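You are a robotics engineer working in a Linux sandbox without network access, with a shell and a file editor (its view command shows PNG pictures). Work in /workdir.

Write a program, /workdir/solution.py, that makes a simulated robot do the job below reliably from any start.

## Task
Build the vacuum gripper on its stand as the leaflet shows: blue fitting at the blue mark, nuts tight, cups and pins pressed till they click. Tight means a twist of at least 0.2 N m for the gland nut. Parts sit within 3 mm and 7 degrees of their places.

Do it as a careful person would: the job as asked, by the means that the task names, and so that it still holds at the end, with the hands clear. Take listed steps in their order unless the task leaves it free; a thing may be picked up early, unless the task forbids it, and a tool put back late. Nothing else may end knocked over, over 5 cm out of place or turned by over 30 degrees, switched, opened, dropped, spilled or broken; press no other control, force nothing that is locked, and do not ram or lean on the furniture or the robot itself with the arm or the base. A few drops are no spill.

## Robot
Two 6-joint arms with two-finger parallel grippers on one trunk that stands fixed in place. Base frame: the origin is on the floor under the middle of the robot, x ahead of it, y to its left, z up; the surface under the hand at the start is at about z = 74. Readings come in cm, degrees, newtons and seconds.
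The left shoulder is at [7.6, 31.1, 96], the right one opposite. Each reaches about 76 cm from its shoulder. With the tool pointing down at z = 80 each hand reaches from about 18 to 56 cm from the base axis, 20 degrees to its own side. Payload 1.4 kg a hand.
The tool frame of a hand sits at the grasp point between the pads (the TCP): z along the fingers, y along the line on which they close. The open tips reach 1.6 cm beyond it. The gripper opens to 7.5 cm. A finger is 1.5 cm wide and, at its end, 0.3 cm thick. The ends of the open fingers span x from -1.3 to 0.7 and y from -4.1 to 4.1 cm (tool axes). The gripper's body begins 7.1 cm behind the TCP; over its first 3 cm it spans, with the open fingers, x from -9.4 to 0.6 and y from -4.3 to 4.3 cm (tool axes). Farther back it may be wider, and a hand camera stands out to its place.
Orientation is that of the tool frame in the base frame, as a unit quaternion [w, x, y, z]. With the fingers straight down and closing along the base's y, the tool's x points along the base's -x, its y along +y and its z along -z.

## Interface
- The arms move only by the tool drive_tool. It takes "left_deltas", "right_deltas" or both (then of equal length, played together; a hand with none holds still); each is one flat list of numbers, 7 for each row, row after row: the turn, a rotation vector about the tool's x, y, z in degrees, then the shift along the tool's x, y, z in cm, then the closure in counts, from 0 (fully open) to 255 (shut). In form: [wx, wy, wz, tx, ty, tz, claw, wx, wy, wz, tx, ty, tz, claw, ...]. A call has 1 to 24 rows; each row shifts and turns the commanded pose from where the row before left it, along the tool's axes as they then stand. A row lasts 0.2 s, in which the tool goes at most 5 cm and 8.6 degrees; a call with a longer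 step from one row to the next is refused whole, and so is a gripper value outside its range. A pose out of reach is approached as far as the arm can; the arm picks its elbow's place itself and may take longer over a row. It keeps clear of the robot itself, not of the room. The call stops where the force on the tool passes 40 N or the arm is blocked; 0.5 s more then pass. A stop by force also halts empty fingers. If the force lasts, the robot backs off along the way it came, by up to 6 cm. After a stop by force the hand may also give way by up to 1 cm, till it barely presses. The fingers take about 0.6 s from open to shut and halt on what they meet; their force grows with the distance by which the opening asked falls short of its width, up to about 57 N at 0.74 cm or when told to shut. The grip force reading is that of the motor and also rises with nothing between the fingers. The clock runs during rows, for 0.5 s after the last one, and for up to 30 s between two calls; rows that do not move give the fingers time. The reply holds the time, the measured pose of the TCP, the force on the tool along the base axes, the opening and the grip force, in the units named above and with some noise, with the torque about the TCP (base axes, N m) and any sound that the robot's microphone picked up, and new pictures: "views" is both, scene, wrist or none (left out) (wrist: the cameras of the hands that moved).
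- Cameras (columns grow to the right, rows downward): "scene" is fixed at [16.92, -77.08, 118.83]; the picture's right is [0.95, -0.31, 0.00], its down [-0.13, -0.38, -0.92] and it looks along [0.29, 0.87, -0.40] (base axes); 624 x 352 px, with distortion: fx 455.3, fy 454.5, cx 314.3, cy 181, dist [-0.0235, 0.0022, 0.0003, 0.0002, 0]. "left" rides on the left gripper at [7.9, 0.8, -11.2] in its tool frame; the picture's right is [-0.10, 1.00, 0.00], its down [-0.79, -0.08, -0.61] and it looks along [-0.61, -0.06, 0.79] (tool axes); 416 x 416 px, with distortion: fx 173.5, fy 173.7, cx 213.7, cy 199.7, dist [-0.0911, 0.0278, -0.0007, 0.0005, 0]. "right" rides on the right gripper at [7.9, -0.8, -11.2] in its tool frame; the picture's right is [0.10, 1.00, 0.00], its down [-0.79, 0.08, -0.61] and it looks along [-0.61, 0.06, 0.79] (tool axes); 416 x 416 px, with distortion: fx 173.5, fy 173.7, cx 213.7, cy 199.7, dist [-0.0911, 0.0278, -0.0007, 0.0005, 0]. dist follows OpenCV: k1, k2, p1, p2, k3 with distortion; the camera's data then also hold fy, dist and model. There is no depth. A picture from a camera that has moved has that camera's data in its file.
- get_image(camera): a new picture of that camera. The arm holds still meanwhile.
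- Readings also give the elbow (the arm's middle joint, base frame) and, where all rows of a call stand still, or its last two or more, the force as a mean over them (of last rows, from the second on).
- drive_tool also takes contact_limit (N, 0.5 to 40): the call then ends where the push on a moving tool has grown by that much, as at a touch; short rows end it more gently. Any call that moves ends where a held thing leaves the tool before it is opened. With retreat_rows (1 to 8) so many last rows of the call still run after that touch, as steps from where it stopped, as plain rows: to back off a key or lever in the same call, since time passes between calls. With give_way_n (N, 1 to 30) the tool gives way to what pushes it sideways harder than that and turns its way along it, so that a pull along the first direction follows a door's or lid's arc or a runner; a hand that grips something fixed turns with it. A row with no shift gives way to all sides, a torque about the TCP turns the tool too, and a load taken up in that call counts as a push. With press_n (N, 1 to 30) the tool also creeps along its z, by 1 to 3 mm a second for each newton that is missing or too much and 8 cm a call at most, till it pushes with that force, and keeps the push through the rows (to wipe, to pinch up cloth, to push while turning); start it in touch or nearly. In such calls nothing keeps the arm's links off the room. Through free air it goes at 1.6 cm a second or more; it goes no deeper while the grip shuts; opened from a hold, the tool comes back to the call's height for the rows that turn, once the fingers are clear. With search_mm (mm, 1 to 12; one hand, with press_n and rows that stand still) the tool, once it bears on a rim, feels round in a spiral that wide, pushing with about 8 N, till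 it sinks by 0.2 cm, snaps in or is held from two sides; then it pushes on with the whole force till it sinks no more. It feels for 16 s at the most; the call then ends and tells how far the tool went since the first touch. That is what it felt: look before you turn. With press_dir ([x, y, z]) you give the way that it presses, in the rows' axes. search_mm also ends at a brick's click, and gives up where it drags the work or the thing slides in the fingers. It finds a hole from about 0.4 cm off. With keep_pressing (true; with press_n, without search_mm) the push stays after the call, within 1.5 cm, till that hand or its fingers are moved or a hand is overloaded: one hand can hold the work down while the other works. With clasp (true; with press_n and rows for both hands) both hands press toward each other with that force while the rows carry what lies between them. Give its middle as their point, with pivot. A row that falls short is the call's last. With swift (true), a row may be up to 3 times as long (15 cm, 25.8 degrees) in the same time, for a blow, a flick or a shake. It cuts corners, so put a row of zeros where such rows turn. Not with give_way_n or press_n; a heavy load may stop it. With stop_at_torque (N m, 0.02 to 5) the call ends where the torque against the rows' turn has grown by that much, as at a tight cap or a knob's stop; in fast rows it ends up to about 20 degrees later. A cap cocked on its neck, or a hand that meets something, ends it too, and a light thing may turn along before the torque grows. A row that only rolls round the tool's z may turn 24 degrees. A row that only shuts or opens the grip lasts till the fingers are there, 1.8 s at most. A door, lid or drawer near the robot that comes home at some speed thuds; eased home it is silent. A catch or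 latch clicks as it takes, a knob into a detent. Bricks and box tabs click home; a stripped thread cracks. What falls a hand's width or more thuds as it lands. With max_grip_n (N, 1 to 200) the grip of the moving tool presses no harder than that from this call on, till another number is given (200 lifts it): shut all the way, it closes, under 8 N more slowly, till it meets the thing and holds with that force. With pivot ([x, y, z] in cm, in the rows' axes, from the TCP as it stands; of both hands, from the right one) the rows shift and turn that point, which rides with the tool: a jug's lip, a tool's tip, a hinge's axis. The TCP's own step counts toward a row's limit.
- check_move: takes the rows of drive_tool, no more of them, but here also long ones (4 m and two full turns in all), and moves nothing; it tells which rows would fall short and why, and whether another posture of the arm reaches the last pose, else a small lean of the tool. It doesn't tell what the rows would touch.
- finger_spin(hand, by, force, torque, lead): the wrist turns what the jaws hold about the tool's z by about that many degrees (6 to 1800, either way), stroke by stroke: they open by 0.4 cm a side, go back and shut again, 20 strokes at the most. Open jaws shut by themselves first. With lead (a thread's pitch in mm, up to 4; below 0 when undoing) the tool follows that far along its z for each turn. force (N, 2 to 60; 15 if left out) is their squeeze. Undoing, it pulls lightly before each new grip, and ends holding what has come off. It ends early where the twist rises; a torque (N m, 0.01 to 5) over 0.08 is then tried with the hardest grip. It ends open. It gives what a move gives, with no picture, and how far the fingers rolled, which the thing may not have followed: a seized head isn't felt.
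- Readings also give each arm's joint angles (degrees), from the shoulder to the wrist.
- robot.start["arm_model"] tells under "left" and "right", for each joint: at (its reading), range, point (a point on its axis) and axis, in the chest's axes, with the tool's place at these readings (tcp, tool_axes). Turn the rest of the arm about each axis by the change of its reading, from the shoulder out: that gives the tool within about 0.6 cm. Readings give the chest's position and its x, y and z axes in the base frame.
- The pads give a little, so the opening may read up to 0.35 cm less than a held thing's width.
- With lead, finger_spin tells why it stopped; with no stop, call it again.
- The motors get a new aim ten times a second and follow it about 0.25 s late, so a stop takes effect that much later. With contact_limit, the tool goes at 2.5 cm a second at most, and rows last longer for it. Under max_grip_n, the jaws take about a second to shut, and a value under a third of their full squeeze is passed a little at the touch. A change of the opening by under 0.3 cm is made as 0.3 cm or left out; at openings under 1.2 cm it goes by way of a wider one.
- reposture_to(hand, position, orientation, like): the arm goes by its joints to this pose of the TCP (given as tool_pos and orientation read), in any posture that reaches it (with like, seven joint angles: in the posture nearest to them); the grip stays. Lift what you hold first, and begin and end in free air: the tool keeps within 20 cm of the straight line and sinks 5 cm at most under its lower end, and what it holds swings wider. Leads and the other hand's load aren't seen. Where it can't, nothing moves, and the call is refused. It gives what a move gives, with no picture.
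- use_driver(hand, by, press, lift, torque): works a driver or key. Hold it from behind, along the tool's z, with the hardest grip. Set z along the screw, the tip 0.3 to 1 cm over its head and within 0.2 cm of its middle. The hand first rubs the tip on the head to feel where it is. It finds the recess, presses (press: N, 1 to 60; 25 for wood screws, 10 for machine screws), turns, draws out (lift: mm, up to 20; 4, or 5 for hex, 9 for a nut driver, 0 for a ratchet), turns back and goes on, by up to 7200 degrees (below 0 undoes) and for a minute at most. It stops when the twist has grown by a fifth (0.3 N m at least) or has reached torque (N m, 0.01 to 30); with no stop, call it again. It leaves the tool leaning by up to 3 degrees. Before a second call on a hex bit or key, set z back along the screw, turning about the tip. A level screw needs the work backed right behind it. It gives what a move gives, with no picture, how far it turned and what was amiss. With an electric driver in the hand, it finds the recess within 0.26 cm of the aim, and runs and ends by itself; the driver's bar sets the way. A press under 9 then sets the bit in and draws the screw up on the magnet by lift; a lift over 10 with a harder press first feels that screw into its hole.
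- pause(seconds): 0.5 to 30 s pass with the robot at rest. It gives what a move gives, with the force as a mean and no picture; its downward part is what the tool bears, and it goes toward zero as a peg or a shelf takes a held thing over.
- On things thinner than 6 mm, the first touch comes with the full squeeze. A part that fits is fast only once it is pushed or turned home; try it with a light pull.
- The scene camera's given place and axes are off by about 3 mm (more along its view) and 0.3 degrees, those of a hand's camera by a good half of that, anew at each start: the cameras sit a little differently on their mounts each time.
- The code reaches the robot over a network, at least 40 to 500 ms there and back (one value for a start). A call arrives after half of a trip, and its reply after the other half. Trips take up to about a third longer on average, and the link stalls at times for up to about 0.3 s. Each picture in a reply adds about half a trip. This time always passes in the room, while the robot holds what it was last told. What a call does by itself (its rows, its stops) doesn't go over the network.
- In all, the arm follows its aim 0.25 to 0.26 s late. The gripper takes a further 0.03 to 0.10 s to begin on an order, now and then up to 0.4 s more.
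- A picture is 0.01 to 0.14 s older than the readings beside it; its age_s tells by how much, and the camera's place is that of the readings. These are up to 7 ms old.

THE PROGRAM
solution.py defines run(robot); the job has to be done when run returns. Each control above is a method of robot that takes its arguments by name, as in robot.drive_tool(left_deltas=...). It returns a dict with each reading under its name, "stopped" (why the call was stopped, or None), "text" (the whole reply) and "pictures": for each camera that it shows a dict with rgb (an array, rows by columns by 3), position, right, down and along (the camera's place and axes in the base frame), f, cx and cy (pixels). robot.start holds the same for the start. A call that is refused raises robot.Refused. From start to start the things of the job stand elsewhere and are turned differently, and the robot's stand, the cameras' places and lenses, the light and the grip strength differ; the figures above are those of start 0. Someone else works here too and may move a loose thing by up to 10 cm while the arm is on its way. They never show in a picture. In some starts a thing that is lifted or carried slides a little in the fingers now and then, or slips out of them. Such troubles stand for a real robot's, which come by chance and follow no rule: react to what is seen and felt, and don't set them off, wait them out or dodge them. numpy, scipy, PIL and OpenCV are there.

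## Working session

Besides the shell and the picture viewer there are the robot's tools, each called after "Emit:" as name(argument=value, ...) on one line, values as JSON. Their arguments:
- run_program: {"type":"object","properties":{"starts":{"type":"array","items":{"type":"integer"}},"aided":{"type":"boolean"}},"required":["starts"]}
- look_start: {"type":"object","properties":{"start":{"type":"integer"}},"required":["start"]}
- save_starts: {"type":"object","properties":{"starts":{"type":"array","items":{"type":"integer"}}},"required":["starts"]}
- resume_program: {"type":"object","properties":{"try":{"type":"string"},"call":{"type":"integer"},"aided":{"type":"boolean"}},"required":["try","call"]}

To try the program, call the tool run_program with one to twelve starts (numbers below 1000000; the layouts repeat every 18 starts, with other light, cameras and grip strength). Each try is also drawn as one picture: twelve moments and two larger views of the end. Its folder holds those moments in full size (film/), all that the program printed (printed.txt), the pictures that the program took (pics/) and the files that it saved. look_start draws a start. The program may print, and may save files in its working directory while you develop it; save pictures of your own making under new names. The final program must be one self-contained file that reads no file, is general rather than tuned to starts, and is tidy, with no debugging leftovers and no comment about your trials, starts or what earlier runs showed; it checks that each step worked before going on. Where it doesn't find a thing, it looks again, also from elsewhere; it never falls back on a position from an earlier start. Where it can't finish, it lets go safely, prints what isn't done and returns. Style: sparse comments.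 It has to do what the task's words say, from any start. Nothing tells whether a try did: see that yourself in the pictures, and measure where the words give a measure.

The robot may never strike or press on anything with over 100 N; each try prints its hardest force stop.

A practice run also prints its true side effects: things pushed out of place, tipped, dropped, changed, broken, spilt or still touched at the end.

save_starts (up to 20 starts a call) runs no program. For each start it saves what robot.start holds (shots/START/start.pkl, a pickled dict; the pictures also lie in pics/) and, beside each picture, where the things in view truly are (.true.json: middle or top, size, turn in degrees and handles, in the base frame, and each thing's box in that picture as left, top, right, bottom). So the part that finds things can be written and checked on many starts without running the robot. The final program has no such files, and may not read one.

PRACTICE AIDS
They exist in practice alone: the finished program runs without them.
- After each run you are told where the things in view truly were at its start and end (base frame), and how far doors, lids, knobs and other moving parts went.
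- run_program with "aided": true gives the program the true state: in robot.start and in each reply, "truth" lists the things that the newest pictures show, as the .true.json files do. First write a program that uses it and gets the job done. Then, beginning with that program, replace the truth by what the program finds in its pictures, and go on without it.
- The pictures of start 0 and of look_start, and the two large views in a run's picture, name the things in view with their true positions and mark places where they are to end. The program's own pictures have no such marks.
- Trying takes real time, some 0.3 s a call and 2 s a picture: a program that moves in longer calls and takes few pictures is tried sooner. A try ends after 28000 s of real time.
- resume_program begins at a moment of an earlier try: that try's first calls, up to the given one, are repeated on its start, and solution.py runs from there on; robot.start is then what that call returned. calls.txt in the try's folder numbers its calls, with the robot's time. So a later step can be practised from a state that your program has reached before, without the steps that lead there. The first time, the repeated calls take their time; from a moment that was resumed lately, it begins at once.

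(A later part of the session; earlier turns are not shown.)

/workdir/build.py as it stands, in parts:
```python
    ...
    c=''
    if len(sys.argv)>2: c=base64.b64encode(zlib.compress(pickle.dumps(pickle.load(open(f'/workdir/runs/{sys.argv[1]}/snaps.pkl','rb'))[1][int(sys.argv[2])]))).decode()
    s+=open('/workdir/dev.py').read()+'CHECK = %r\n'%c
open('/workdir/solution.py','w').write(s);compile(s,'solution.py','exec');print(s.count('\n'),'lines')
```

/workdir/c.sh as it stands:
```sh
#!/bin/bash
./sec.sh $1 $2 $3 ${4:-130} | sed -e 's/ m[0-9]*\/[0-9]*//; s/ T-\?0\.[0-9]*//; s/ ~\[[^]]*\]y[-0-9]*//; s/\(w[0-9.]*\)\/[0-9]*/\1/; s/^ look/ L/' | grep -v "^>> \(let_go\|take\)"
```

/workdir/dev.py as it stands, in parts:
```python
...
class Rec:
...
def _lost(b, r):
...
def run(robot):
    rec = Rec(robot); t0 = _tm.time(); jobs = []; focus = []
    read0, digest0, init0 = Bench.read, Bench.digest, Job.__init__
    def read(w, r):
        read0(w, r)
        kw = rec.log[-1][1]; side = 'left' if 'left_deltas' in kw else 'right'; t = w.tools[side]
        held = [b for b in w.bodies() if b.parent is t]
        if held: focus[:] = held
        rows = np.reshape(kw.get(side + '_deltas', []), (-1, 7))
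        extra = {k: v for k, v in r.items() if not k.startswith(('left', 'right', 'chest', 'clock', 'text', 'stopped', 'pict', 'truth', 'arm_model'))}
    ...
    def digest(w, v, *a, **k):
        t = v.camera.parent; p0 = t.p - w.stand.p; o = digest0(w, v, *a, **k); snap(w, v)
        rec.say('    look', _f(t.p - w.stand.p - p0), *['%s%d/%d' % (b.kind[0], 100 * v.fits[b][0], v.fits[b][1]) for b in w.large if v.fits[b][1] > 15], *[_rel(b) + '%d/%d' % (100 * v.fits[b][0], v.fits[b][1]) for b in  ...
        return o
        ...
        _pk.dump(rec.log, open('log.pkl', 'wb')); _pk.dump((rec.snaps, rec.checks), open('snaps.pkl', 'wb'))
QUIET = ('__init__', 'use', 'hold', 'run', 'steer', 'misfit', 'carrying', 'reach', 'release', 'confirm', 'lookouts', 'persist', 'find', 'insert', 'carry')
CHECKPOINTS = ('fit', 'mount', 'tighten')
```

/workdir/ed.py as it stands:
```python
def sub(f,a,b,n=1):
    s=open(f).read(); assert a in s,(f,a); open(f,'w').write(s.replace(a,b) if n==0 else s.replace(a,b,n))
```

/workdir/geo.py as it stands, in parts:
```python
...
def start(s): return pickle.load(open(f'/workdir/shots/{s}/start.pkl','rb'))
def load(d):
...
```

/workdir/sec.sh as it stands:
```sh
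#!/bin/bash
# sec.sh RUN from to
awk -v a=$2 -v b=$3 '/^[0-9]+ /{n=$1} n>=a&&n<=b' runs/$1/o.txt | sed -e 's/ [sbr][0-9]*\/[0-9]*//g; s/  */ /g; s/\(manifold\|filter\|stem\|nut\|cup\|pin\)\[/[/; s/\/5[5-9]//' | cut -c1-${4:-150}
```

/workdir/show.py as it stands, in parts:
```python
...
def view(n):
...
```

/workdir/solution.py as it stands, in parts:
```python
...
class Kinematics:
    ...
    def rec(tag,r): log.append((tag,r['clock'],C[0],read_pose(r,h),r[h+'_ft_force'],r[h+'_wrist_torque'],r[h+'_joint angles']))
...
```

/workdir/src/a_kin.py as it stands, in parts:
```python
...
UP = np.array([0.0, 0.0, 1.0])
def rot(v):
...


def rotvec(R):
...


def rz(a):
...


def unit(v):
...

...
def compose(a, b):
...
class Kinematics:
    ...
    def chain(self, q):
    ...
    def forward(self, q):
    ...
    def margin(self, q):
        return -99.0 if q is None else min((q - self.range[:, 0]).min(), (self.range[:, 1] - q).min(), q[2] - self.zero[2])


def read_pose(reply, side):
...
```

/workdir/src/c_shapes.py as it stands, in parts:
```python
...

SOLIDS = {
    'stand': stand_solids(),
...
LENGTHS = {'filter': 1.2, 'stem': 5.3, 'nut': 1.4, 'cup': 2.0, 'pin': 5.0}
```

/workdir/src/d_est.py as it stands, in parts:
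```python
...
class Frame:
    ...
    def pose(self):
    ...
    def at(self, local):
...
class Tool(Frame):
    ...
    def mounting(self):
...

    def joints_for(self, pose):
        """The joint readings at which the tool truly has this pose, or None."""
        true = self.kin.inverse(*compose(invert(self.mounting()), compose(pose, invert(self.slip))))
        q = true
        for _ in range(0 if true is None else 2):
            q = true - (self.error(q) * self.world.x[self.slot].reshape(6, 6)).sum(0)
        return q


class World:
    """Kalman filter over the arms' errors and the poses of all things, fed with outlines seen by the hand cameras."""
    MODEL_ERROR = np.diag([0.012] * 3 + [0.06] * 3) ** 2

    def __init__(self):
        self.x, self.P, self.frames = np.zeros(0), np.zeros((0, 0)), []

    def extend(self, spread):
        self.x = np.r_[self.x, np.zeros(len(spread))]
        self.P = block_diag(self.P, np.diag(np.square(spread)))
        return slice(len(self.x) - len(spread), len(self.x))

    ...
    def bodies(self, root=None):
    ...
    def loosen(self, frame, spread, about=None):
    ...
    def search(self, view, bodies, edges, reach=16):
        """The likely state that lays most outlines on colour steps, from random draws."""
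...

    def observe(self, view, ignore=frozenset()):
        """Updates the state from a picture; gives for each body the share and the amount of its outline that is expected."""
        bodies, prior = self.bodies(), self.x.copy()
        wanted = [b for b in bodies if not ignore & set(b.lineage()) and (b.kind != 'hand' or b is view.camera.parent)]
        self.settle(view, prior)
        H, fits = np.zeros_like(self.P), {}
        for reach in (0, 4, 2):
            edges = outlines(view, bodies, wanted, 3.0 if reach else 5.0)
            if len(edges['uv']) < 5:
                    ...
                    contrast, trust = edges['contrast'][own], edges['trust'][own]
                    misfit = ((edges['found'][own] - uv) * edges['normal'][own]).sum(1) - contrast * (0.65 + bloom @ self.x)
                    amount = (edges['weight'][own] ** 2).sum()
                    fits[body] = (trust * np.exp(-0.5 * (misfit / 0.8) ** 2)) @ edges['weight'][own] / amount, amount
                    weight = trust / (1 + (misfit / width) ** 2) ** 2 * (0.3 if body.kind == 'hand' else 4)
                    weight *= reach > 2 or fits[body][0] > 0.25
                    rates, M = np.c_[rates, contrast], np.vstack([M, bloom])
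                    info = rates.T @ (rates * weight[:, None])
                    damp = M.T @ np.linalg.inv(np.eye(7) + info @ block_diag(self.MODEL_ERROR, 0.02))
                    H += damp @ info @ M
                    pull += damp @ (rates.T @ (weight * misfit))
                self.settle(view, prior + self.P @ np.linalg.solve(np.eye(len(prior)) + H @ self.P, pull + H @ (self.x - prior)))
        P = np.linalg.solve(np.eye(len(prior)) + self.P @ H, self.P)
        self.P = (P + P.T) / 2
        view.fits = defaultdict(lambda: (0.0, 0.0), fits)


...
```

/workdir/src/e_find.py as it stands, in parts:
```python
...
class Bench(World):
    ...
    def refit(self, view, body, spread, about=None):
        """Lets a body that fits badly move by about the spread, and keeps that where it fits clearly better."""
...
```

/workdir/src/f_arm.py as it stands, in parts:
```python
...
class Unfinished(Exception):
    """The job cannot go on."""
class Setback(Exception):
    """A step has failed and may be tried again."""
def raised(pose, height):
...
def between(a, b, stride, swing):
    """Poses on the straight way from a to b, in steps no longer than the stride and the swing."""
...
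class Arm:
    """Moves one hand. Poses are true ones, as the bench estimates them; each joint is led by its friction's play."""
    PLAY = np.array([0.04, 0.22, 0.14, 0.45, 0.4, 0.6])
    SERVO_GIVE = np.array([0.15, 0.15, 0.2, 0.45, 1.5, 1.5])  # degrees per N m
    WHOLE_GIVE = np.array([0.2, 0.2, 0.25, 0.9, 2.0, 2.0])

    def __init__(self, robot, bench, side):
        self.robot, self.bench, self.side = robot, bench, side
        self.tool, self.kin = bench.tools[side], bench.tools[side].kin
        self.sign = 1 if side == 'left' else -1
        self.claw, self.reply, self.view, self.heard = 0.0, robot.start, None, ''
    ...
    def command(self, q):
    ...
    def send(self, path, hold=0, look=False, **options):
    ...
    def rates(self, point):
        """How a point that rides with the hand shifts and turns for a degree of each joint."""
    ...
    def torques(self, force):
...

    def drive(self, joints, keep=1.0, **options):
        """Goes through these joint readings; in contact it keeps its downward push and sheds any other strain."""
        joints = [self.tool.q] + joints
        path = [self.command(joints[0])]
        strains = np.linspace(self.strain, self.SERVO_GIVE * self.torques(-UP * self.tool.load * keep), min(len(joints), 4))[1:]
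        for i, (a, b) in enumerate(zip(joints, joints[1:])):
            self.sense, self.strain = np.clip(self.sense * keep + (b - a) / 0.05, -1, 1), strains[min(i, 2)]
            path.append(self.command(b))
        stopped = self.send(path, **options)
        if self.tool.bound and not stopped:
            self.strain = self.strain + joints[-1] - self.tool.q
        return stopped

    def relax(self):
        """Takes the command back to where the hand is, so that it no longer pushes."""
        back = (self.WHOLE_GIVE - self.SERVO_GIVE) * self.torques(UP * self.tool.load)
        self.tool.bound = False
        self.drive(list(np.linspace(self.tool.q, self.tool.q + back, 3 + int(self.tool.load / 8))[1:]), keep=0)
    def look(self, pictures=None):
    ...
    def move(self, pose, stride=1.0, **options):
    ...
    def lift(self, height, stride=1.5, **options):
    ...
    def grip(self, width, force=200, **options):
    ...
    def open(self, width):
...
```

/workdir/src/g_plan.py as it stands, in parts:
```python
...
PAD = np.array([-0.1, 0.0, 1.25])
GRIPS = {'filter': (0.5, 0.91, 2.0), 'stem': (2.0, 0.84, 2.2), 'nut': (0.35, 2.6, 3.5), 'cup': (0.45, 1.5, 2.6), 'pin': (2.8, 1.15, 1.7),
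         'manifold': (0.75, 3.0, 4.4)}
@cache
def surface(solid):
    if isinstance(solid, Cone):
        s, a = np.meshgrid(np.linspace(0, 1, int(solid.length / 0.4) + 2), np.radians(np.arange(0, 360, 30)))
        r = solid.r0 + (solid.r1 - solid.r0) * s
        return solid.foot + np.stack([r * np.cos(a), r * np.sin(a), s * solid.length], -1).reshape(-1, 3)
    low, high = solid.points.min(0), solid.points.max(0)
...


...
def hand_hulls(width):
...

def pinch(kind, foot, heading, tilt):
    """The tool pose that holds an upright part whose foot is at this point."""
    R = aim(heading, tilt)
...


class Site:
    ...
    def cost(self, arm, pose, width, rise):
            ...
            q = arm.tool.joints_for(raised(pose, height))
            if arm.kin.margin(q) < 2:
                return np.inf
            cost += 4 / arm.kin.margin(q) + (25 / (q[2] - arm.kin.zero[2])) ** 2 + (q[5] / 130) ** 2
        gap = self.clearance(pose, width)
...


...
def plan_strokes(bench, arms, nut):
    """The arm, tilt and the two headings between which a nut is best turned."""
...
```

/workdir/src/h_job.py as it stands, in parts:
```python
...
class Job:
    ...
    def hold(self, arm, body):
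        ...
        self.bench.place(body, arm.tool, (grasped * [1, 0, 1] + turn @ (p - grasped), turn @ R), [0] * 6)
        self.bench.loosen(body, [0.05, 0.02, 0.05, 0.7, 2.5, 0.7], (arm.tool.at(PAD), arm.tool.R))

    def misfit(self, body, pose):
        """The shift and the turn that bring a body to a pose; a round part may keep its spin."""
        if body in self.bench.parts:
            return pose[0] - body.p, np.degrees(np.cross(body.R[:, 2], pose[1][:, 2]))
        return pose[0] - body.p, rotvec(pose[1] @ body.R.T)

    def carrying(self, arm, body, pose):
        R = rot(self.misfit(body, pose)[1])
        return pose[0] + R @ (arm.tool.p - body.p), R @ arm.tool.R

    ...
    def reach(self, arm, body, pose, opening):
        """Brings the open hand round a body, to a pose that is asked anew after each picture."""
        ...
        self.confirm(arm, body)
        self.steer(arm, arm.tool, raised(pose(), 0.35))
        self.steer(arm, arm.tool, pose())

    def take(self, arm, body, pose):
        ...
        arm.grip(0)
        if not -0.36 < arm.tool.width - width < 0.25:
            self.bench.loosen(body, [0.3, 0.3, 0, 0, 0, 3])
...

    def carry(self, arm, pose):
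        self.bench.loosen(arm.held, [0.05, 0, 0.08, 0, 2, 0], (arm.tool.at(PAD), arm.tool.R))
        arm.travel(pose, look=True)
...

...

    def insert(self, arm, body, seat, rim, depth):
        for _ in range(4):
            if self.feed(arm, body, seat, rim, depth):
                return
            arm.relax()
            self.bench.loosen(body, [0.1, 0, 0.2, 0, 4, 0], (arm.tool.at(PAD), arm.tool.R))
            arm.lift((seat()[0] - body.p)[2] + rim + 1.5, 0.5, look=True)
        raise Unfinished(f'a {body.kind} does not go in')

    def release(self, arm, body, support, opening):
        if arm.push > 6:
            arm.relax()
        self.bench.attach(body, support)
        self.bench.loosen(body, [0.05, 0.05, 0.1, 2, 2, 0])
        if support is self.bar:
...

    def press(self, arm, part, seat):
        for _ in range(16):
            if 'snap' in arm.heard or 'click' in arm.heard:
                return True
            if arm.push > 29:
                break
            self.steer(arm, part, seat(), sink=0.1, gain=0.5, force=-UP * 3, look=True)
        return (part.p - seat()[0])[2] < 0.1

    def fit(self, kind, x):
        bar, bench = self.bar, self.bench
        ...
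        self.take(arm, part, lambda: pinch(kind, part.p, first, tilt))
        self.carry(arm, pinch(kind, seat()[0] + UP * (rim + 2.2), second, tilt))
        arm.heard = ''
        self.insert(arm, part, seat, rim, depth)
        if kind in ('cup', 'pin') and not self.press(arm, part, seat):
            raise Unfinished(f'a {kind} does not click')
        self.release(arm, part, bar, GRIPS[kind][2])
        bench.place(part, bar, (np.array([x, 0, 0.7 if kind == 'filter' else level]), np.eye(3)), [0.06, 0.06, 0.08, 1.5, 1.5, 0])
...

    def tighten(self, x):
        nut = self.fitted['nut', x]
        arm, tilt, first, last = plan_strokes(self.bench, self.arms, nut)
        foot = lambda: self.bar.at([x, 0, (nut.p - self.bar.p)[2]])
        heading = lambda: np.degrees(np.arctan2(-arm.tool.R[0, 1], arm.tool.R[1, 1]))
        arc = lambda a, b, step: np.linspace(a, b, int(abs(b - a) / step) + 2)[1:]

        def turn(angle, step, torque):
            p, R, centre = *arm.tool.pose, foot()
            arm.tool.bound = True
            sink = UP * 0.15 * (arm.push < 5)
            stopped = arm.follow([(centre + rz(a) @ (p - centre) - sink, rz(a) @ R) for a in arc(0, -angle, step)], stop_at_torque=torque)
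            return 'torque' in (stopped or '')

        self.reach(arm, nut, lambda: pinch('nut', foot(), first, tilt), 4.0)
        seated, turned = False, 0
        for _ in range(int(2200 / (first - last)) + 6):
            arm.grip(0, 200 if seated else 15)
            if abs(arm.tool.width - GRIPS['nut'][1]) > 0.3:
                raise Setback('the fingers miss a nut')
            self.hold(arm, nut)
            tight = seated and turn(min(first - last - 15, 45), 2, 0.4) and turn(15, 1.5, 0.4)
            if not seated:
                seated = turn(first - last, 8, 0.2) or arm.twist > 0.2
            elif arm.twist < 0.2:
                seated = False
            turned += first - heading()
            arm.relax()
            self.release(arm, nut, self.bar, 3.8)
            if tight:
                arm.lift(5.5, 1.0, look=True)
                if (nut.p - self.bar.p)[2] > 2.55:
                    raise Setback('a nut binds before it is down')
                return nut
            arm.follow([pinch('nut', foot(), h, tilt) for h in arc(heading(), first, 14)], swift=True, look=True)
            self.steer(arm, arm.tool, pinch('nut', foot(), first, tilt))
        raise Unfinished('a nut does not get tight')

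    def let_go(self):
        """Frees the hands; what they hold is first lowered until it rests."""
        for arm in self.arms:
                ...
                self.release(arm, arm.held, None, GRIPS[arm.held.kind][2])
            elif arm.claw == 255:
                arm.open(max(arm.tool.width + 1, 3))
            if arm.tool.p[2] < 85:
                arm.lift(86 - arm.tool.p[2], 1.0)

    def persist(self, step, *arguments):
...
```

View /workdir/v/a.png

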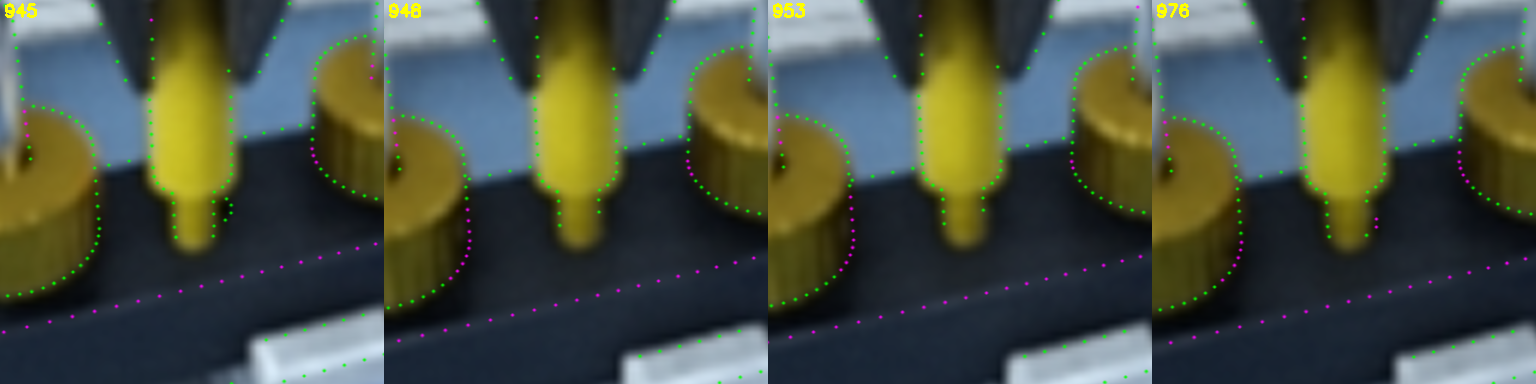

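```bash
cd /workdir; cat > slides.py <<'E'
"""true motion of held things in the read tool frame"""
import sys;sys.path.insert(0,'src')
from a_kin import *
import pickle
np.set_printoptions(precision=1,suppress=True,linewidth=200,floatmode='fixed')
for d in sys.argv[1:]:
    L=pickle.load(open(f'runs/{d}/log.pkl','rb'));cur=None;out=[]
    for i,(n,kw,r) in enumerate(L):
        s='left' if 'left_deltas' in kw else 'right' if 'right_deltas' in kw else None
        if not s: continue
        if kw[s+'_deltas'][-1]<255 or r[s+'_gripper_width']<.3 or 'stop_at_torque' in kw: cur=None;continue
        p,R=read_pose(r,s);T=[t for t in r.get('truth') or [] if t['name'].split()[-1] in('manifold','filter','stem','nut','cup','pin') and (not cur or t['name']==cur[0])]
        if not T: continue
        t=min(T,key=lambda t:np.linalg.norm(t['centre']-p-R[:,2]*1.3))
        if np.linalg.norm(t['centre']-p)>6: continue
        if not cur: cur=[t['name'],i,[]];out.append(cur)
        if r[s+'_ft_force'][2]<6 and len(cur[2])<6: cur[2].append(np.r_[R.T@(t['centre']-p),t['tilt'],r[s+'_gripper_width']])
    print(d,end=': ')
    for name,i,X in out:
        X=np.array(X)
        if len(X)>2: print(name.split()[-1][:3],i,'%d/%d'%(np.abs(X[1:,:3]-X[0,:3]).max()*10,X[:3,3].max()),end=', ')
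    print()
E
python slides.py 012_start{1,2,14,17}; grep -h "!filter\|!nut" runs/012_start14/o.txt | cut -c1-200;  ./c.sh 012_start14 24 28 | cut -c1-100
```

```text
012_start1: man 14 7/10, fil 29 2/1, fil 42 2/1, fil 56 3/1, fil 69 4/1, ste 83 3/1, ste 97 3/1, ste 111 3/0, ste 132 5/0, nut 147 4/1, nut 225 5/0, nut 320 7/1, nut 399 2/1, cup 521 3/2, cup 546 3/2, cup 569 58/49, cup 655 22/3, 
012_start2: man 13 4/2, fil 206 12/2, ste 222 14/1, nut 238 2/1, 
012_start14: man 14 16/5, fil 31 8/0, fil 47 8/1, fil 61 9/1, fil 81 13/1, ste 94 9/0, ste 108 13/0, ste 173 10/1, ste 213 9/0, nut 231 14/1, nut 316 10/1, nut 430 12/0, nut 547 8/0, cup 689 9/1, cup 721 11/5, cup 738 11/6, ste 838 13/0, cup 856 6/1, ste 944 12/0, 
012_start17: man 13 5/5, fil 29 2/1, fil 43 3/1, fil 59 3/1, fil 75 4/1, ste 96 2/0, ste 113 3/1, ste 129 4/1, ste 147 3/1, nut 164 3/0, nut 312 4/1, nut 388 4/1, nut 531 1/0, pin 651 2/0, pin 669 4/1, 
    look [-.02 -.05 -.04] s88/30 r94/68 m80/29 manifold[.02 .07 2.58][-.1 .1 -.0]80/29 !filter[51.6 39.2 76.4]y-56 t0
    look [.00 -.09 -.00] s86/28 r93/68 m68/26 manifold[.02 .07 2.58][-.1 .1 -.0]68/26 !filter[51.6 39.2 76.4]y-56 t0
    look [-.05 .03 -.04] s90/29 r96/75 m85/26 filter[-28.80 -5.79 2.56][.2 -1.5]95/9 !filter[51.6 39.2 76.4]y-56 t0
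    look [-.01 -.15 -.00] s96/81 r97/16 m86/139 filter[-9.00 -.02 5.53][-.5 -2.0]88/9 !filter[51.6 39.2 76.4]y-56 t0
    look [.09 .04 .08] s95/83 r97/16 m84/143 filter[-9.35 -.02 3.74][-.2 -.8]77/8 !filter[51.6 39.2 76.4]y-56 t0
    look [-.08 .08 -.01] s94/85 r96/15 m84/130 filter[-9.27 .09 2.66][-.5 -1.7]90/3 !filter[51.6 39.2 76.4]y-56 t0
    look [.10 -.05 .05] s95/82 r98/17 m89/129 filter[-9.23 -.00 .70][-.0 .0]0/0 !filter[51.6 39.2 76.4]y-56 t0
    look [.03 -.05 .09] s89/40 r96/81 m81/48 filter[-9.23 .00 .70][-.0 .0]0/0 !filter[51.6 39.2 76.4]y-56 t0
    look [-.06 -.08 -.05] s90/38 r95/80 m76/53 filter[-9.23 -.00 .70][.0 .0]0/0 !filter[51.6 39.2 76.4]y-56 t0
    look [-.03 .04 -.04] s89/39 r96/85 m79/52 filter[-25.41 -3.39 2.48][-.1 -1.5]94/12 !filter[51.6 39.2 76.4]y-56 t0
    look [-.06 -.16 .05] s96/87 m89/160 filter[-3.13 -.18 5.60][-.4 -1.9]94/12 !filter[51.6 39.2 76.4]y-56 t0
    look [-.01 -.01 -.05] s95/95 m88/164 filter[-3.18 -.25 3.12][.2 .1]76/11 !filter[51.6 39.2 76.4]y-56 t0
    look [.06 .04 .08] s96/81 m90/158 filter[-3.08 .00 .70][.0 -.0]0/0 !filter[51.6 39.2 76.4]y-56 t0
    look [.07 .05 .12] s93/45 r97/81 m82/56 filter[-3.08 .00 .70][.0 -.0]0/0 !filter[51.6 39.2 76.4]y-56 t0
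    look [-.02 -.04 -.03] s87/46 r95/59 m72/64 filter[-3.08 -.00 .70][-.0 .0]0/0 !filter[51.6 39.2 76.4]y-56 t0
    look [-.01 -.09 -.02] s91/47 r96/77 m82/63 filter[-22.15 -1.00 2.61][-.3 -1.9]87/14 !filter[51.6 39.2 76.4]y-56 t0
    look [-.05 -.12 .08] s95/82 m86/185 filter[3.03 -.23 5.34][-.5 -1.4]86/13 !filter[51.6 39.2 76.4]y-56 t0
    look [.02 .06 -.05] s94/90 m86/178 filter[2.91 -.20 3.21][.5 .5]67/7 !filter[51.6 39.2 76.4]y-56 t0
    look [.02 .12 .01] s95/90 m83/184 filter[3.15 .09 2.56][-.1 -.4]80/3 !filter[51.6 39.2 76.4]y-56 t0
    look [.04 -.01 .08] s96/71 m89/172 filter[3.08 .00 .70][.0 -.0]0/0 !filter[51.6 39.2 76.4]y-56 t0
    look [-.05 .05 -.05] r85/38 filter[3.08 -.00 .70][-.0 .0]0/0 !filter[51.6 39.2 76.4]y-56 t0
    look [-.01 .07 .00] s96/23 r96/60 filter[3.08 .00 .70][-.0 .0]0/0 !filter[51.6 39.2 76.4]y-56 t0
    look [-.01 .04 -.01] s81/39 r98/37 m76/47 filter[3.08 -.00 .70][.0 -.0]0/0 !filter[51.6 39.2 76.4]y-56 t0
    look [.05 .05 .06] s90/42 r98/47 m78/52 filter[3.08 .00 .70][-.0 .0]0/0 !filter[51.6 39.2 76.4]y-56 t0
    look [-.02 -.06 .05] s92/28 b97/69 stem[9.24 .02 1.91][.3 -.1]0/0 !nut[41.5 -11.2 75.5]y-101 t0
    look [.13 .07 -.01] s88/24 b93/62 stem[9.24 .02 1.91][.3 -.1]0/0 !nut[41.5 -11.2 75.5]y-101 t0
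    look [-.03 -.01 -.06] s93/25 b97/61 nut[23.54 -16.32 1.13][1.2 .8]96/43 !nut[41.5 -11.2 75.5]y-101 t0
    look [.03 .12 -.05] s96/76 r98/33 m87/81 nut[-9.27 -.13 9.52][.8 2.9]94/44 !nut[41.5 -11.2 75.5]y-101 t0
    look [.07 .02 .03] s96/77 r98/30 m87/87 nut[-9.12 .16 8.03][-.3 -1.2]91/44 !nut[41.5 -11.2 75.5]y-101 t0
    look [-.01 -.07 -.03] s95/80 r99/31 m85/75 nut[-9.23 .05 2.77][.5 .4]90/45 !nut[41.5 -11.2 75.5]y-101 t0
    look [-.07 .08 -.02] s96/70 r94/30 m88/57 nut[-9.24 .03 2.79][.2 .3]76/44 !nut[41.5 -11.2 75.5]y-101 t0
    look [-.02 .01 -.04] s96/51 r85/25 m84/73 nut[-9.25 .02 2.81][.3 .6]72/41 !nut[41.5 -11.2 75.5]y-101 t0
    look [.02 .09 .04] s94/51 r88/29 m84/75 nut[-9.25 .05 2.74][-.7 -.2]76/54 !nut[41.5 -11.2 75.5]y-101 t0
    look [.11 .02 .15] s90/50 r89/29 m83/81 nut[-9.24 .03 3.27][1.1 -.3]21/57 !nut[41.5 -11.2 75.5]y-101 t0
    look [.08 .02 .12] s94/51 r86/28 m83/77 nut[-9.32 .06 2.61][-1.1 .9]75/57 !nut[41.5 -11.2 75.5]y-101 t0
    look [.05 .07 .11] s95/50 r87/27 m84/78 nut[-9.37 .09 2.51][-.4 .7]76/58 !nut[41.5 -11.2 75.5]y-101 t0
    look [.09 .07 .14] s95/51 r87/28 m81/76 nut[-9.36 .10 2.43][1.0 1.2]71/49 !nut[41.5 -11.2 75.5]y-101 t0
    look [.05 .05 .11] s96/52 r86/27 m83/76 nut[-9.36 .10 2.39][-.6 .6]74/53 !nut[41.5 -11.2 75.5]y-101 t0
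    look [.07 .02 .11] s94/52 r85/27 m81/76 nut[-9.32 .07 2.37][-.9 1.3]74/59 !nut[41.5 -11.2 75.5]y-101 t0
    look [.05 -.03 .05] s93/52 r81/28 m79/78 nut[-9.38 .11 2.29][.8 .7]69/57 !nut[41.5 -11.2 75.5]y-101 t0
    look [-.01 -.02 .03] s95/52 r86/27 m80/79 nut[-9.35 .11 2.29][-.6 1.2]71/58 !nut[41.5 -11.2 75.5]y-101 t0
    look [-.02 -.11 -.01] s97/56 r96/45 m89/79 nut[-9.32 .16 2.16][-.4 .5]76/40 !nut[41.5 -11.2 75.5]y-101 t0
    look [-.14 -.11 .05] b99/72 nut[-9.32 .16 2.16][-.4 .5]0/0 !nut[41.5 -11.2 75.5]y-101 t0
    look [-.03 -.01 -.03] b98/82 nut[-9.32 .16 2.16][-.4 .5]0/0 !nut[41.5 -11.2 75.5]y-101 t0
    look [.03 .05 -.07] b98/63 nut[28.31 -17.05 1.05][1.8 .3]96/47 !nut[41.5 -11.2 75.5]y-101 t0
    look [.05 .13 -.02] s95/80 m88/90 nut[-3.24 .00 9.70][1.1 2.0]97/46 !nut[41.5 -11.2 75.5]y-101 t0
    look [.05 .02 .00] s95/81 m86/95 nut[-3.04 .02 8.16][-.6 -.7]92/44 !nut[41.5 -11.2 75.5]y-101 t0
    look [-.01 -.06 -.04] s96/83 m86/90 nut[-3.07 .07 2.78][.7 1.5]91/47 !nut[41.5 -11.2 75.5]y-101 t0
    look [-.08 .16 -.15] s93/76 r94/32 m88/90 nut[-3.08 .04 2.79][.4 1.7]74/49 !nut[41.5 -11.2 75.5]y-101 t0
    look [-.04 .06 -.06] s95/89 r93/29 m84/89 nut[-3.09 .03 2.80][.1 1.8]75/51 !nut[41.5 -11.2 75.5]y-101 t0
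    look [.06 .11 .01] s95/82 r95/24 m86/99 nut[-3.10 .04 2.78][.4 1.6]79/55 !nut[41.5 -11.2 75.5]y-101 t0
    look [.12 .04 .05] s93/87 r93/22 m86/99 nut[-3.14 .12 2.67][1.5 .8]74/49 !nut[41.5 -11.2 75.5]y-101 t0
    look [.09 -.01 .03] s93/89 r94/22 m84/97 nut[-3.12 .08 2.65][1.6 -.6]72/49 !nut[41.5 -11.2 75.5]y-101 t0
    look [.03 .09 .02] s95/90 r93/24 m82/78 nut[-3.11 .08 2.60][.3 .1]73/54 !nut[41.5 -11.2 75.5]y-101 t0
    look [.04 .11 .09] s96/87 r93/25 m80/79 nut[-3.13 .14 2.53][.1 .1]72/55 !nut[41.5 -11.2 75.5]y-101 t0
    look [.06 .04 .08] s93/91 r93/22 m82/94 nut[-3.13 .13 2.49][.8 .3]77/59 !nut[41.5 -11.2 75.5]y-101 t0
    look [.06 .05 .01] s94/90 r94/26 m82/78 nut[-3.17 .20 2.41][-.2 .8]70/48 !nut[41.5 -11.2 75.5]y-101 t0
    look [.16 -.04 .13] s93/92 r92/24 m83/90 nut[-3.15 .15 2.41][.7 1.6]77/60 !nut[41.5 -11.2 75.5]y-101 t0
    look [.09 .06 .09] s94/90 r93/24 m81/84 nut[-3.17 .17 2.33][.5 1.3]79/59 !nut[41.5 -11.2 75.5]y-101 t0
    look [.13 -.04 .10] s93/92 r93/22 m82/96 nut[-3.18 .19 2.29][1.5 .7]74/51 !nut[41.5 -11.2 75.5]y-101 t0
    look [.09 -.06 .03] s92/91 r92/22 m84/92 nut[-3.19 .19 2.26][1.7 1.4]74/57 !nut[41.5 -11.2 75.5]y-101 t0
    look [.04 .04 .02] s94/92 r94/25 m81/79 nut[-2.68 .30 2.34][1.3 -1.3]8/47 !nut[41.5 -11.2 75.5]y-101 t0
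    look [.08 .02 .08] s93/92 r92/23 m82/95 nut[-3.14 .10 2.30][.2 1.3]74/61 !nut[41.5 -11.2 75.5]y-101 t0
    look [.05 .02 .03] s94/92 r94/23 m82/87 nut[-3.19 .22 2.22][.4 1.1]73/59 !nut[41.5 -11.2 75.5]y-101 t0
    look [-.03 -.09 -.07] s95/93 r93/19 m88/87 nut[-3.12 .18 2.19][-.4 1.1]81/48 !nut[41.5 -11.2 75.5]y-101 t0
    look [-.35 .10 .06] s47/30 b90/53 m57/22 nut[-3.11 .08 2.29][-.5 2.1]91/15 !nut[41.5 -11.2 75.5]y-101 t0
    look [.04 .01 .04] s55/26 b82/50 m43/25 nut[-3.09 .03 2.33][-1.4 3.1]95/14 !nut[41.5 -11.2 75.5]y-101 t0
    look [.09 -.05 .04] s57/33 b87/49 m54/24 nut[32.92 -17.72 1.43][.6 -1.3]94/45 !nut[41.5 -11.2 75.5]y-101 t0
    look [-.19 -.02 -.15] s92/61 r93/27 m81/78 nut[3.02 -.42 9.29][-.1 -.2]97/45 !nut[41.5 -11.2 75.5]y-101 t0
    look [-.07 -.01 -.01] s91/75 r92/25 m85/77 nut[3.21 -.07 7.77][-.4 .2]96/45 !nut[41.5 -11.2 75.5]y-101 t0
    look [-.05 -.15 -.11] s92/68 r89/25 m86/72 nut[3.08 .03 2.81][-.9 1.2]85/50 !nut[41.5 -11.2 75.5]y-101 t0
    look [-.11 -.04 -.18] s97/104 m86/77 nut[3.08 .03 2.81][-.7 1.5]80/46 !nut[41.5 -11.2 75.5]y-101 t0
    look [.06 .16 -.01] s96/113 m81/89 nut[3.08 .03 2.80][-.5 1.9]84/57 !nut[41.5 -11.2 75.5]y-101 t0
    look [.16 .09 .12] s94/116 m86/95 nut[3.09 .11 2.73][1.4 1.3]80/58 !nut[41.5 -11.2 75.5]y-101 t0
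    look [.17 .00 .12] s81/116 m85/94 nut[3.07 .12 2.70][1.0 1.0]88/59 !nut[41.5 -11.2 75.5]y-101 t0
    look [.11 .05 .08] s95/118 m82/89 nut[3.10 .05 2.67][.0 -1.9]74/55 !nut[41.5 -11.2 75.5]y-101 t0
    look [.11 .01 .09] s86/116 m84/92 nut[3.07 .16 2.60][1.1 1.1]85/57 !nut[41.5 -11.2 75.5]y-101 t0
    look [.11 .03 .10] s94/116 m83/92 nut[3.09 .12 2.59][.8 .9]83/58 !nut[41.5 -11.2 75.5]y-101 t0
    look [.10 .08 .08] s95/117 m81/87 nut[3.09 .22 2.50][-.9 .1]75/52 !nut[41.5 -11.2 75.5]y-101 t0
    look [.09 .05 .01] s93/119 m81/86 nut[3.09 .14 2.50][-.2 -.9]80/56 !nut[41.5 -11.2 75.5]y-101 t0
    look [.08 .05 .07] s95/116 m82/89 nut[3.07 .14 2.47][.4 1.6]84/56 !nut[41.5 -11.2 75.5]y-101 t0
    look [.14 -.02 .12] s83/117 m82/85 nut[3.07 .24 2.40][.8 .7]84/54 !nut[41.5 -11.2 75.5]y-101 t0
    look [.09 .02 .09] s91/119 m80/88 nut[3.06 .22 2.36][1.2 1.3]80/60 !nut[41.5 -11.2 75.5]y-101 t0
    look [.12 -.03 .12] s88/118 m81/87 nut[3.06 .20 2.34][.9 1.4]84/62 !nut[41.5 -11.2 75.5]y-101 t0
    look [.11 -.01 .10] s92/119 m80/86 nut[3.07 .22 2.31][.5 1.7]81/61 !nut[41.5 -11.2 75.5]y-101 t0
    look [.09 .02 .08] s94/117 m82/87 nut[3.07 .22 2.28][.9 1.3]82/63 !nut[41.5 -11.2 75.5]y-101 t0
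    look [.11 .02 .08] s92/119 m79/86 nut[3.06 .36 2.18][1.0 .4]89/62 !nut[41.5 -11.2 75.5]y-101 t0
    look [-.06 -.08 -.10] s96/102 m88/75 nut[3.09 .28 2.13][.8 1.0]91/48 !nut[41.5 -11.2 75.5]y-101 t0
    look [-.03 -.03 -.01] s92/33 b98/54 nut[3.08 .22 2.20][.9 1.9]65/17 !nut[41.5 -11.2 75.5]y-101 t0
24 l 3r [58.03 7.33 82.71] F[10 -4 -3] w4.97 t0
 L [-.00 .09 .03] [.01 .06 2.57][-.1 .0 .0]84/240
>> fit filter -9.23 @24 84s
25 l 20r [48.09 39.27 82.07] F[0 -0 3] w2.59 t0
 L [.06 .03 .10] [.02 .07 2.58][-.1 .1 -.0]79/20
!! take Setback a filter is gone @25
26 l 4r [48.44 39.52 85.90] F[1 0 -3] w2.59 t0
>> fit filter -9.23 @26 91s
27 l 7r [50.56 35.92 82.10] F[-2 -0 3] w2.59 t0
 L [-.02 -.05 -.04] [.02 .07 2.58][-.1 .1 -.0]80/29 !filter[51.6 39.2 76.4]y-56 t0
28 l 4r [50.69 36.09 79.00] F[-1 -0 3] w2.59 t0
 L [.00 -.09 -.00] [.02 .07 2.58][-.1 .1 -.0]68/26 !filter[51.6 39.2 76.4]y-56 t0
```

```bash
cd /workdir
python - <<'E'
from ed import sub
import re
sub('src/a_kin.py',"""        return -99.0 if q is None else min((q - self.range[:, 0]).min(), (self.range[:, 1] - q).min(), q[2] - self.zero[2])
""","""        \"\"\"Degrees left to the joints' limits, the stretched elbow, and the hand camera's touch of the upper arm.\"\"\"
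        if q is None:
            return -99.0
        margin = min((q - self.range[:, 0]).min(), (self.range[:, 1] - q).min(), q[2] - self.zero[2])
        if q[2] > 105:
            p, R, points, _ = self.chain(q)
            limb = np.vstack([np.linspace(points[0] - 6 * UP, points[1], 5), np.linspace(points[1], points[2], 10)])
            gap = np.linalg.norm(np.maximum(np.abs((limb - p) @ R - [5.5, 0, -12.2]) - [5.5, 2.6, 2.4], 0), axis=1).min()
            margin = min(margin, 4 * (gap - 4.8))
        return margin
""")
sub('src/d_est.py',"info @ block_diag(self.MODEL_ERROR, 0.02))","info @ block_diag(self.model_error(view, body, edges['local'][own]), 0.02))")
sub('src/d_est.py',"""    MODEL_ERROR = np.diag([0.012] * 3 + [0.06] * 3) ** 2
""","")
sub('src/d_est.py',"""    def observe(self""","""    def model_error(self, view, body, points):
        \"\"\"How far a fit may be off; a small part's size and foreshortening tell nothing.\"\"\"
        error = np.diag([0.012] * 3 + [0.06] * 3) ** 2
        if body.kind in LENGTHS:
            ray = unit(body.at(points.mean(0)) - view.p) @ body.R
            nod = 8 * np.cross(ray, UP)
            for twist in (np.r_[ray, 0, 0, 0], np.r_[np.cross(points.mean(0), np.radians(nod)), nod]):
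                error += np.outer(twist, twist)
        return error

    def observe(self""")
f='src/f_arm.py';s=open(f).read()
def repl(s,name,new):
    m=re.search(r'(?ms)^    def %s\(.*?(?=^    def |^    @|^\S|\Z)'%name,s);assert m,name
    tail=m.group(0)[len(m.group(0).rstrip('\n')):]
    return s[:m.start()]+new.strip('\n')+tail+s[m.end():] if new else s[:m.start()]+s[m.end():]
open('ed.py','a').write('''import re
def method(f,name,new,ind='    '):
    s=open(f).read()
    m=re.search(r'(?ms)^%sdef %s\\(.*?(?=^%sdef |^%s@|^\\S|\\Z)'%(ind,name,ind,ind),s) if ind else re.search(r'(?ms)^def %s\\(.*?\\n(?=^\\S|\\Z)'%name,s);assert m,name
    tail=m.group(0)[len(m.group(0).rstrip('\\n')):]
    open(f,'w').write(s[:m.start()]+new.strip('\\n')+tail+s[m.end():] if new else s[:m.start()]+s[m.end():])
''')
E
python - <<'E'
import os;os.chdir('/workdir')
from ed import *
f='src/f_arm.py'
sub(f,"[0.04, 0.22, 0.14, 0.45, 0.4, 0.6]","[0.02, 0.23, 0.08, 0.68, 0.4, 0.8]")
method(f,'drive','''
    def drive(self, joints, keep=1.0, **options):
        """Goes through these joint readings; in contact it books how far the command runs ahead as strain."""
        joints = [self.tool.q] + joints
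        path = [self.command(joints[0])]
        for a, b, strain in zip(joints, joints[1:], np.linspace(self.strain, self.strain * keep, len(joints))[1:]):
            self.sense, self.strain = np.clip(self.sense + (b - a) / 0.05, -1, 1) * keep, strain
            path.append(self.command(b))
        stopped = self.send(path, **options)
        short = np.linalg.norm(self.kin.forward(joints[-1])[0] - self.tool.reading[0]) > 2.5
        if (self.tool.bound or short) and not stopped:
            self.strain = self.strain + joints[-1] - self.tool.q
        if short and keep and not self.tool.bound:
            self.relax()
            raise Setback('something is in the way of the arm')
        return stopped
''')
method(f,'follow','''
    def joints(self, pose):
        """The joint readings for a pose; where it is out of reach the hand leans as little as will do."""
        across = np.cross(UP, unit(pose[0] * [1, 1, 0] - np.r_[self.kin.base, 0]))
        for lean in sorted(range(-40, 41, 2), key=abs):
            q = self.tool.joints_for((pose[0], rot(across * lean) @ pose[1]))
            if self.kin.margin(q) > 1 and q[2] - self.kin.zero[2] > 15:
                return q
        raise Unfinished('a place is out of reach')

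    def follow(self, poses, **options):
        return self.drive([self.joints(pose) for pose in poses], **options)
''')
method(f,'travel','''
    def aloft(self, pose):
        """The pose, raised until the hand and what it holds are over all things on the table."""
        carried = self.bench.bodies(self.tool)
        top = max(b.at(surface(s))[:, 2].max() for b in self.bench.large + self.bench.parts if b not in carried for s in b.solids)
        points = [(b.at(surface(s)) - self.tool.p) @ self.tool.R for b in carried for s in b.solids]
        low = (np.vstack(points + [h.points for h in hand_hulls(4)]) @ pose[1][2]).min() + pose[0][2]
        return raised(pose, max(top + 2 + 2 * (self.held is self.bench.manifold) - low, 0))

    def travel(self, pose, **options):
        """Rises, swings across by the joints and comes down on the pose."""
        rise, fall = ([self.joints(p) for p in [end] + between(end, self.aloft(end), 1.6, 6)] for end in (self.tool.pose, pose))
        for n in range(1, 99):
            path = np.linspace(rise[-1], fall[-1], n + 1)
            if all(len(between(*map(self.kin.forward, pair), 3.5, 7)) == 1 for pair in zip(path, path[1:])):
                break
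        across = [self.joints(self.aloft(self.tool.pose_at(q))) for q in path[1:-1]]
        return self.drive(rise[1:] + across + fall[::-1], hold=1, **options)
''')
method(f,'creep','''
    def creep(self, point, shift, turn, rows, force=0.0, **options):
        """A small move of a point that rides with the hand: sideways first and without the wrist, whose play is large."""
        J = self.rates(point)
        aside = np.linalg.solve(J, np.r_[0, 0, 0, turn]) + np.r_[np.linalg.solve(J[:3, :3], shift * [1, 1, 0]), 0, 0, 0]
        down = np.linalg.solve(J, np.eye(6)[2]) * shift[2] + self.WHOLE_GIVE * self.torques(-UP * force)
        return self.drive([self.tool.q + aside * min(i / 2, 1) + down * i / rows for i in range(1, rows + 1)], **options)
''')
sub('src/d_est.py',"""    def joints_for(self""","""    def pose_at(self, q):
        true = q + (self.error(q) * self.world.x[self.slot].reshape(6, 6)).sum(0)
        return compose(self.mounting(), compose(self.kin.forward(true), self.slip))

    def joints_for(self""")
s=open('src/g_plan.py').read();i=s.index('@cache\ndef surface');j=s.index('def pinch');blk=s[i:j]
open('src/g_plan.py','w').write(s[:i]+s[j:]);sub('src/c_shapes.py','SOLIDS = {',blk+'SOLIDS = {')
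sub('src/g_plan.py',"""            if arm.kin.margin(q) < 2:
                return np.inf
            cost += 4 / arm.kin.margin(q) + (25 / (q[2] - arm.kin.zero[2])) ** 2 + (q[5] / 130) ** 2""","""            margin = arm.kin.margin(q)
            if margin < 2:
                return np.inf
            cost += 4 / margin + (35 / (q[2] - arm.kin.zero[2])) ** 2 + (q[5] / 130) ** 2""")
f='src/h_job.py'
sub(f,"[0.05, 0.02, 0.05, 0.7, 2.5, 0.7]","[0.04, 0.02, 0.04, 0.7, 1.2, 0.7]")
method(f,'misfit','''
    def misfit(self, body, pose):
        """The shift and the turn that bring a body to a pose; a round part keeps its spin, and slight turns are left out."""
        if body is self.bar:
            turn = rotvec(body.R.T @ pose[1])
            return pose[0] - body.p, body.R @ (turn * (np.abs(turn) > [2, 0.7, 0.3]))
        turn = np.degrees(np.cross(body.R[:, 2], pose[1][:, 2]))
        return pose[0] - body.p, turn * (np.linalg.norm(turn) > 2)
''')
method(f,'steer','''
    def steer(self, arm, body, pose, gain, sink=None, rows=3, **options):
        shift, turn = self.misfit(body, pose)
        shift = np.r_[shift[:2] * gain, min(shift[2], 0) if sink is None else -sink]
        arm.creep(body.p, shift, turn * gain * (not arm.tool.bound), rows, **options)
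''')
sub(f,"""        self.steer(arm, arm.tool, raised(pose(), 0.35))
        self.steer(arm, arm.tool, pose())
""","""        self.steer(arm, arm.tool, raised(pose(), 0.35), 0.8)
        self.steer(arm, arm.tool, pose(), 0.5)
""")
sub(f,"if not -0.36 < arm.tool.width - width < 0.25:","if not 0.62 * width < arm.tool.width < width + 0.25:")
sub(f,"[0.05, 0, 0.08, 0, 2, 0]","[0.03, 0, 0.06, 0, 1, 0]")
method(f,'feed','''
    def align(self, arm, body, rim):
        """Brings a held body to just over a rim."""
        arm.move(self.carrying(arm, body, raised(rim(), 1.2)), 0.5)
        self.steer(arm, body, raised(rim(), 0.75), 0.7, look=True)
        self.bench.refit(arm.view, body, [0.3, 0, 0.4, 0, 10, 0], (arm.tool.at(PAD), arm.tool.R))
        for height in (0.45, 0.35, 0.3, 0.3, 0.3):
            self.steer(arm, body, raised(rim(), height), 0.5)
            if np.linalg.norm((rim()[0] - body.p)[:2]) < 0.13:
                break

    def feed(self, arm, body, seat, rim, depth, offset):
        """Lowers a held body past a rim; tells whether it got within the depth over its seat."""
        target = lambda: (seat()[0] + offset + UP * rim, seat()[1])
        self.align(arm, body, target)
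        arm.tool.bound = True
        for _ in range(20):
            height = (body.p - seat()[0])[2]
            near = height > rim - 0.2
            sink = 0.9 if 1.2 < height < rim - 1.3 else min(height + 0.15, 0.5)
            self.steer(arm, body, target() if near else seat(), 0.35 if near else 0.2, sink, 7 if near else 3)
            if arm.push > 6 or (body.p - seat()[0])[2] < depth:
                arm.look()
            *aside, height = body.p - seat()[0]
            if np.linalg.norm(aside - offset[:2]) > 0.4:
                return False
            if height < depth:
                return True
            if arm.push > 8.5:
                break
        return False
''')
method(f,'insert','''
    def insert(self, arm, body, seat, rim, depth):
        """Feeds a body in; after each miss it lifts and aims at the likeliest place that is left."""
        offsets = np.mgrid[-0.6:0.61:0.04, -0.6:0.61:0.04, :1].reshape(3, -1).T
        across = unit(arm.tool.R[:, 1] * [1, 1, 0])
        odds = np.exp(-0.5 * ((offsets @ across / 0.08) ** 2 + (offsets @ np.cross(across, UP) / 0.18) ** 2))
        for _ in range(14):
            if self.feed(arm, body, seat, rim, depth, offsets[odds.argmax()] * (0.5 if body is self.bar else 1)):
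                return
            odds *= 1 - 0.6 * np.exp(-0.5 * ((offsets - body.p + seat()[0])[:, :2] ** 2).sum(1) / 0.12 ** 2)
            arm.relax()
            arm.lift((seat()[0] - body.p)[2] + rim + 1.7, 0.6, look=True)
        raise Setback(f'a {body.kind} does not go in')
''')
method(f,'press','''
    def press(self, arm, part, seat):
        for _ in range(12):
            if 'snap' in arm.heard or 'click' in arm.heard:
                return True
            if arm.push > 28 or np.linalg.norm((part.p - seat()[0])[:2]) > 0.7:
                break
            self.steer(arm, part, seat(), 0.3, 0.15, force=3)
        return False
''')
sub(f,"""        self.carry(arm, pinch(kind, seat()[0] + UP * (rim + 2.2), second, tilt))
        arm.heard = ''
        self.insert(arm, part, seat, rim, depth)
        if kind in ('cup', 'pin') and not self.press(arm, part, seat):
            raise Unfinished(f'a {kind} does not click')
""","""        self.carry(arm, pinch(kind, seat()[0] + UP * (rim + (4.2 if kind == 'pin' else 2.2)), second, tilt))
        arm.heard = ''
        self.insert(arm, part, seat, rim, depth)
""")
sub(f,"""            if self.feed(arm, body, seat, rim, depth, offsets[odds.argmax()] * (0.5 if body is self.bar else 1)):
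                return
""","""            entered = self.feed(arm, body, seat, rim, depth, offsets[odds.argmax()] * (0.5 if body is self.bar else 1))
            if entered and (body.kind not in ('cup', 'pin') or self.press(arm, body, seat)):
                return
""")
method(f,'tighten','''
    def tighten(self, x):
        nut = self.fitted['nut', x]
        arm, tilt, first, last = plan_strokes(self.bench, self.arms, nut)
        level = lambda: (nut.p - self.bar.p) @ self.bar.R[:, 2]
        grasp = lambda heading: pinch('nut', self.bar.at([x, 0, level()]), heading, tilt)
        heading = lambda: np.degrees(np.arctan2(-arm.tool.R[0, 1], arm.tool.R[1, 1]))
        arc = lambda a, b, step: np.linspace(a, b, int(abs(b - a) / step) + 2)[1:]

        def turn(angle, step, torque):
            p, R, centre = *arm.tool.pose, self.bar.at([x, 0, level()])
            arm.tool.bound = True
            sink = UP * 0.15 * (arm.push < 5)
            stopped = arm.follow([(centre + rz(a) @ (p - centre) - sink, rz(a) @ R) for a in arc(0, -angle, step)], stop_at_torque=torque)
            return 'torque' in (stopped or '') or arm.twist > torque + 0.05

        self.reach(arm, nut, lambda: grasp(first), 4.0)
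        seated, turned = level() < 2.45, 0
        for _ in range(int(2200 / (first - last)) + 6):
            arm.grip(0, 200 if seated else 40)
            if abs(arm.tool.width - GRIPS['nut'][1]) > 0.3:
                raise Setback('the fingers miss a nut')
            tight = seated and turn(min(first - last - 12, 40), 2, 0.35) and turn(12, 1.5, 0.3)
            seated = not seated and (turn(first - last, 8, 0.18) or turned > 1200)
            turned += first - heading()
            if arm.tool.width < 2.2:
                raise Setback('the fingers slip off a nut')
            arm.relax()
            arm.open(3.8)
            self.bench.loosen(self.bar, [0.03, 0.03, 0, 0.2, 0, 0.2])
            self.bench.loosen(nut, [0, 0, 0.1, 0, 0, 0])
            if tight:
                arm.lift(5.5, 1.0, look=True)
                if level() > 2.6:
                    raise Setback('a nut binds before it is down')
                return nut
            arm.follow([grasp(h) for h in arc(heading(), first, 14)], swift=True, look=True)
            self.steer(arm, arm.tool, grasp(first), 0.8)
        raise Unfinished('a nut does not get tight')
''')
sub(f,"""            elif arm.claw == 255:
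                arm.open(max(arm.tool.width + 1, 3))
            if arm.tool.p[2] < 85:
                arm.lift(86 - arm.tool.p[2], 1.0)
""","""            elif arm.claw == 255 and arm.tool.width > 0.3:
                arm.relax()
                arm.open(arm.tool.width + 1.2)
            if arm in self.out:
                arm.tool.bound = False
                arm.move(arm.aloft(arm.tool.pose))
""")
sub('dev.py',"'insert', 'carry')","'insert', 'carry', 'align')")
sub('dev.py',"*['!' + b.kind + _lost(b, rec.log[-1][2]) for b in w.missing])","*['!' + b.kind + _lost(b, rec.log[-1][2]) for b in w.missing if seen.append(b) or seen.count(b) < 5])")
sub('dev.py',"jobs = []; focus = []","jobs = []; focus = []; seen = []")
sub('build.py',"if len(sys.argv)>2:","if len(sys.argv)>2 and sys.argv[2].isdigit():")
sub('build.py',"'CHECK = %r\\n'%c","'CHECK = %r\\n'%c+__import__('os').environ.get('X','')+'\\n'")
E
cd /workdir; OMP_NUM_THREADS=1 python t_plan.py 1 2 4 10 14 15 16 | cut -c1-220
```

```text
1 l (-4, 180, -15) 0 0 0.5s | filter l5/-20/-10 l20/-10/-40 stem l15/10/-10 l20/0/-30 nut l0/-20/-10 r15/80/20 cup l15/-60/-10 r15/50/20 pin l20/10/0 0.33 l25/0/0 0.44 0.9s
2 r (0, 180, 25) 0 0 0.6s | filter l5/-40/-10 l5/10/20 stem l10/0/-10 l15/-50/-20 nut l15/-50/-10 r15/50/20 cup l20/-40/-10 r15/0/20 pin l20/-70/0 0.33 l20/-70/0 0.33 1.1s
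4 l (-2, 180, 0) 10 0 0.7s | filter l5/-20/-10 l5/20/20 stem l10/10/-10 l15/-40/-20 nut l25/-40/-10 r15/0/20 cup l35/-40/-10 r15/0/20 pin l20/70/0 0.33 l20/-70/0 0.33 0.9s
10 l (-2, 0, 35) 5 0 0.3s | filter l15/-40/-10 r25/40/20 stem l20/0/-10 l35/-10/-30 nut l20/-40/-10 r20/0/20 cup l25/-30/-10 r25/0/20 pin l25/-10/0 0.44 l35/-10/-10 0.42 0.7s
14 l (0, 180, -15) 0 3 0.3s | filter l25/10/-10 l35/0/-30 stem l25/10/-10 l35/0/-30 nut l25/-40/-10 r30/0/30 cup l30/-40/-10 r35/0/20 pin l25/10/0 0.44 l35/0/-10 0.42 0.5s
15 l (0, 0, 0) -10 0 0.2s | filter l15/10/-10 l25/0/-20 stem l20/10/-10 l25/0/-20 nut l20/-30/-10 r30/10/30 cup l20/-30/-10 r30/10/30 pin l20/10/0 0.33 l25/10/0 0.44 0.7s
16 l (0, 0, 12) 0 0 0.3s | filter l15/10/-10 l25/0/-20 stem l20/10/-10 l25/0/-20 nut l20/-30/-10 r30/10/30 cup l25/-30/-10 r30/10/30 pin l25/10/0 0.44 l25/10/0 0.44 0.7s
```

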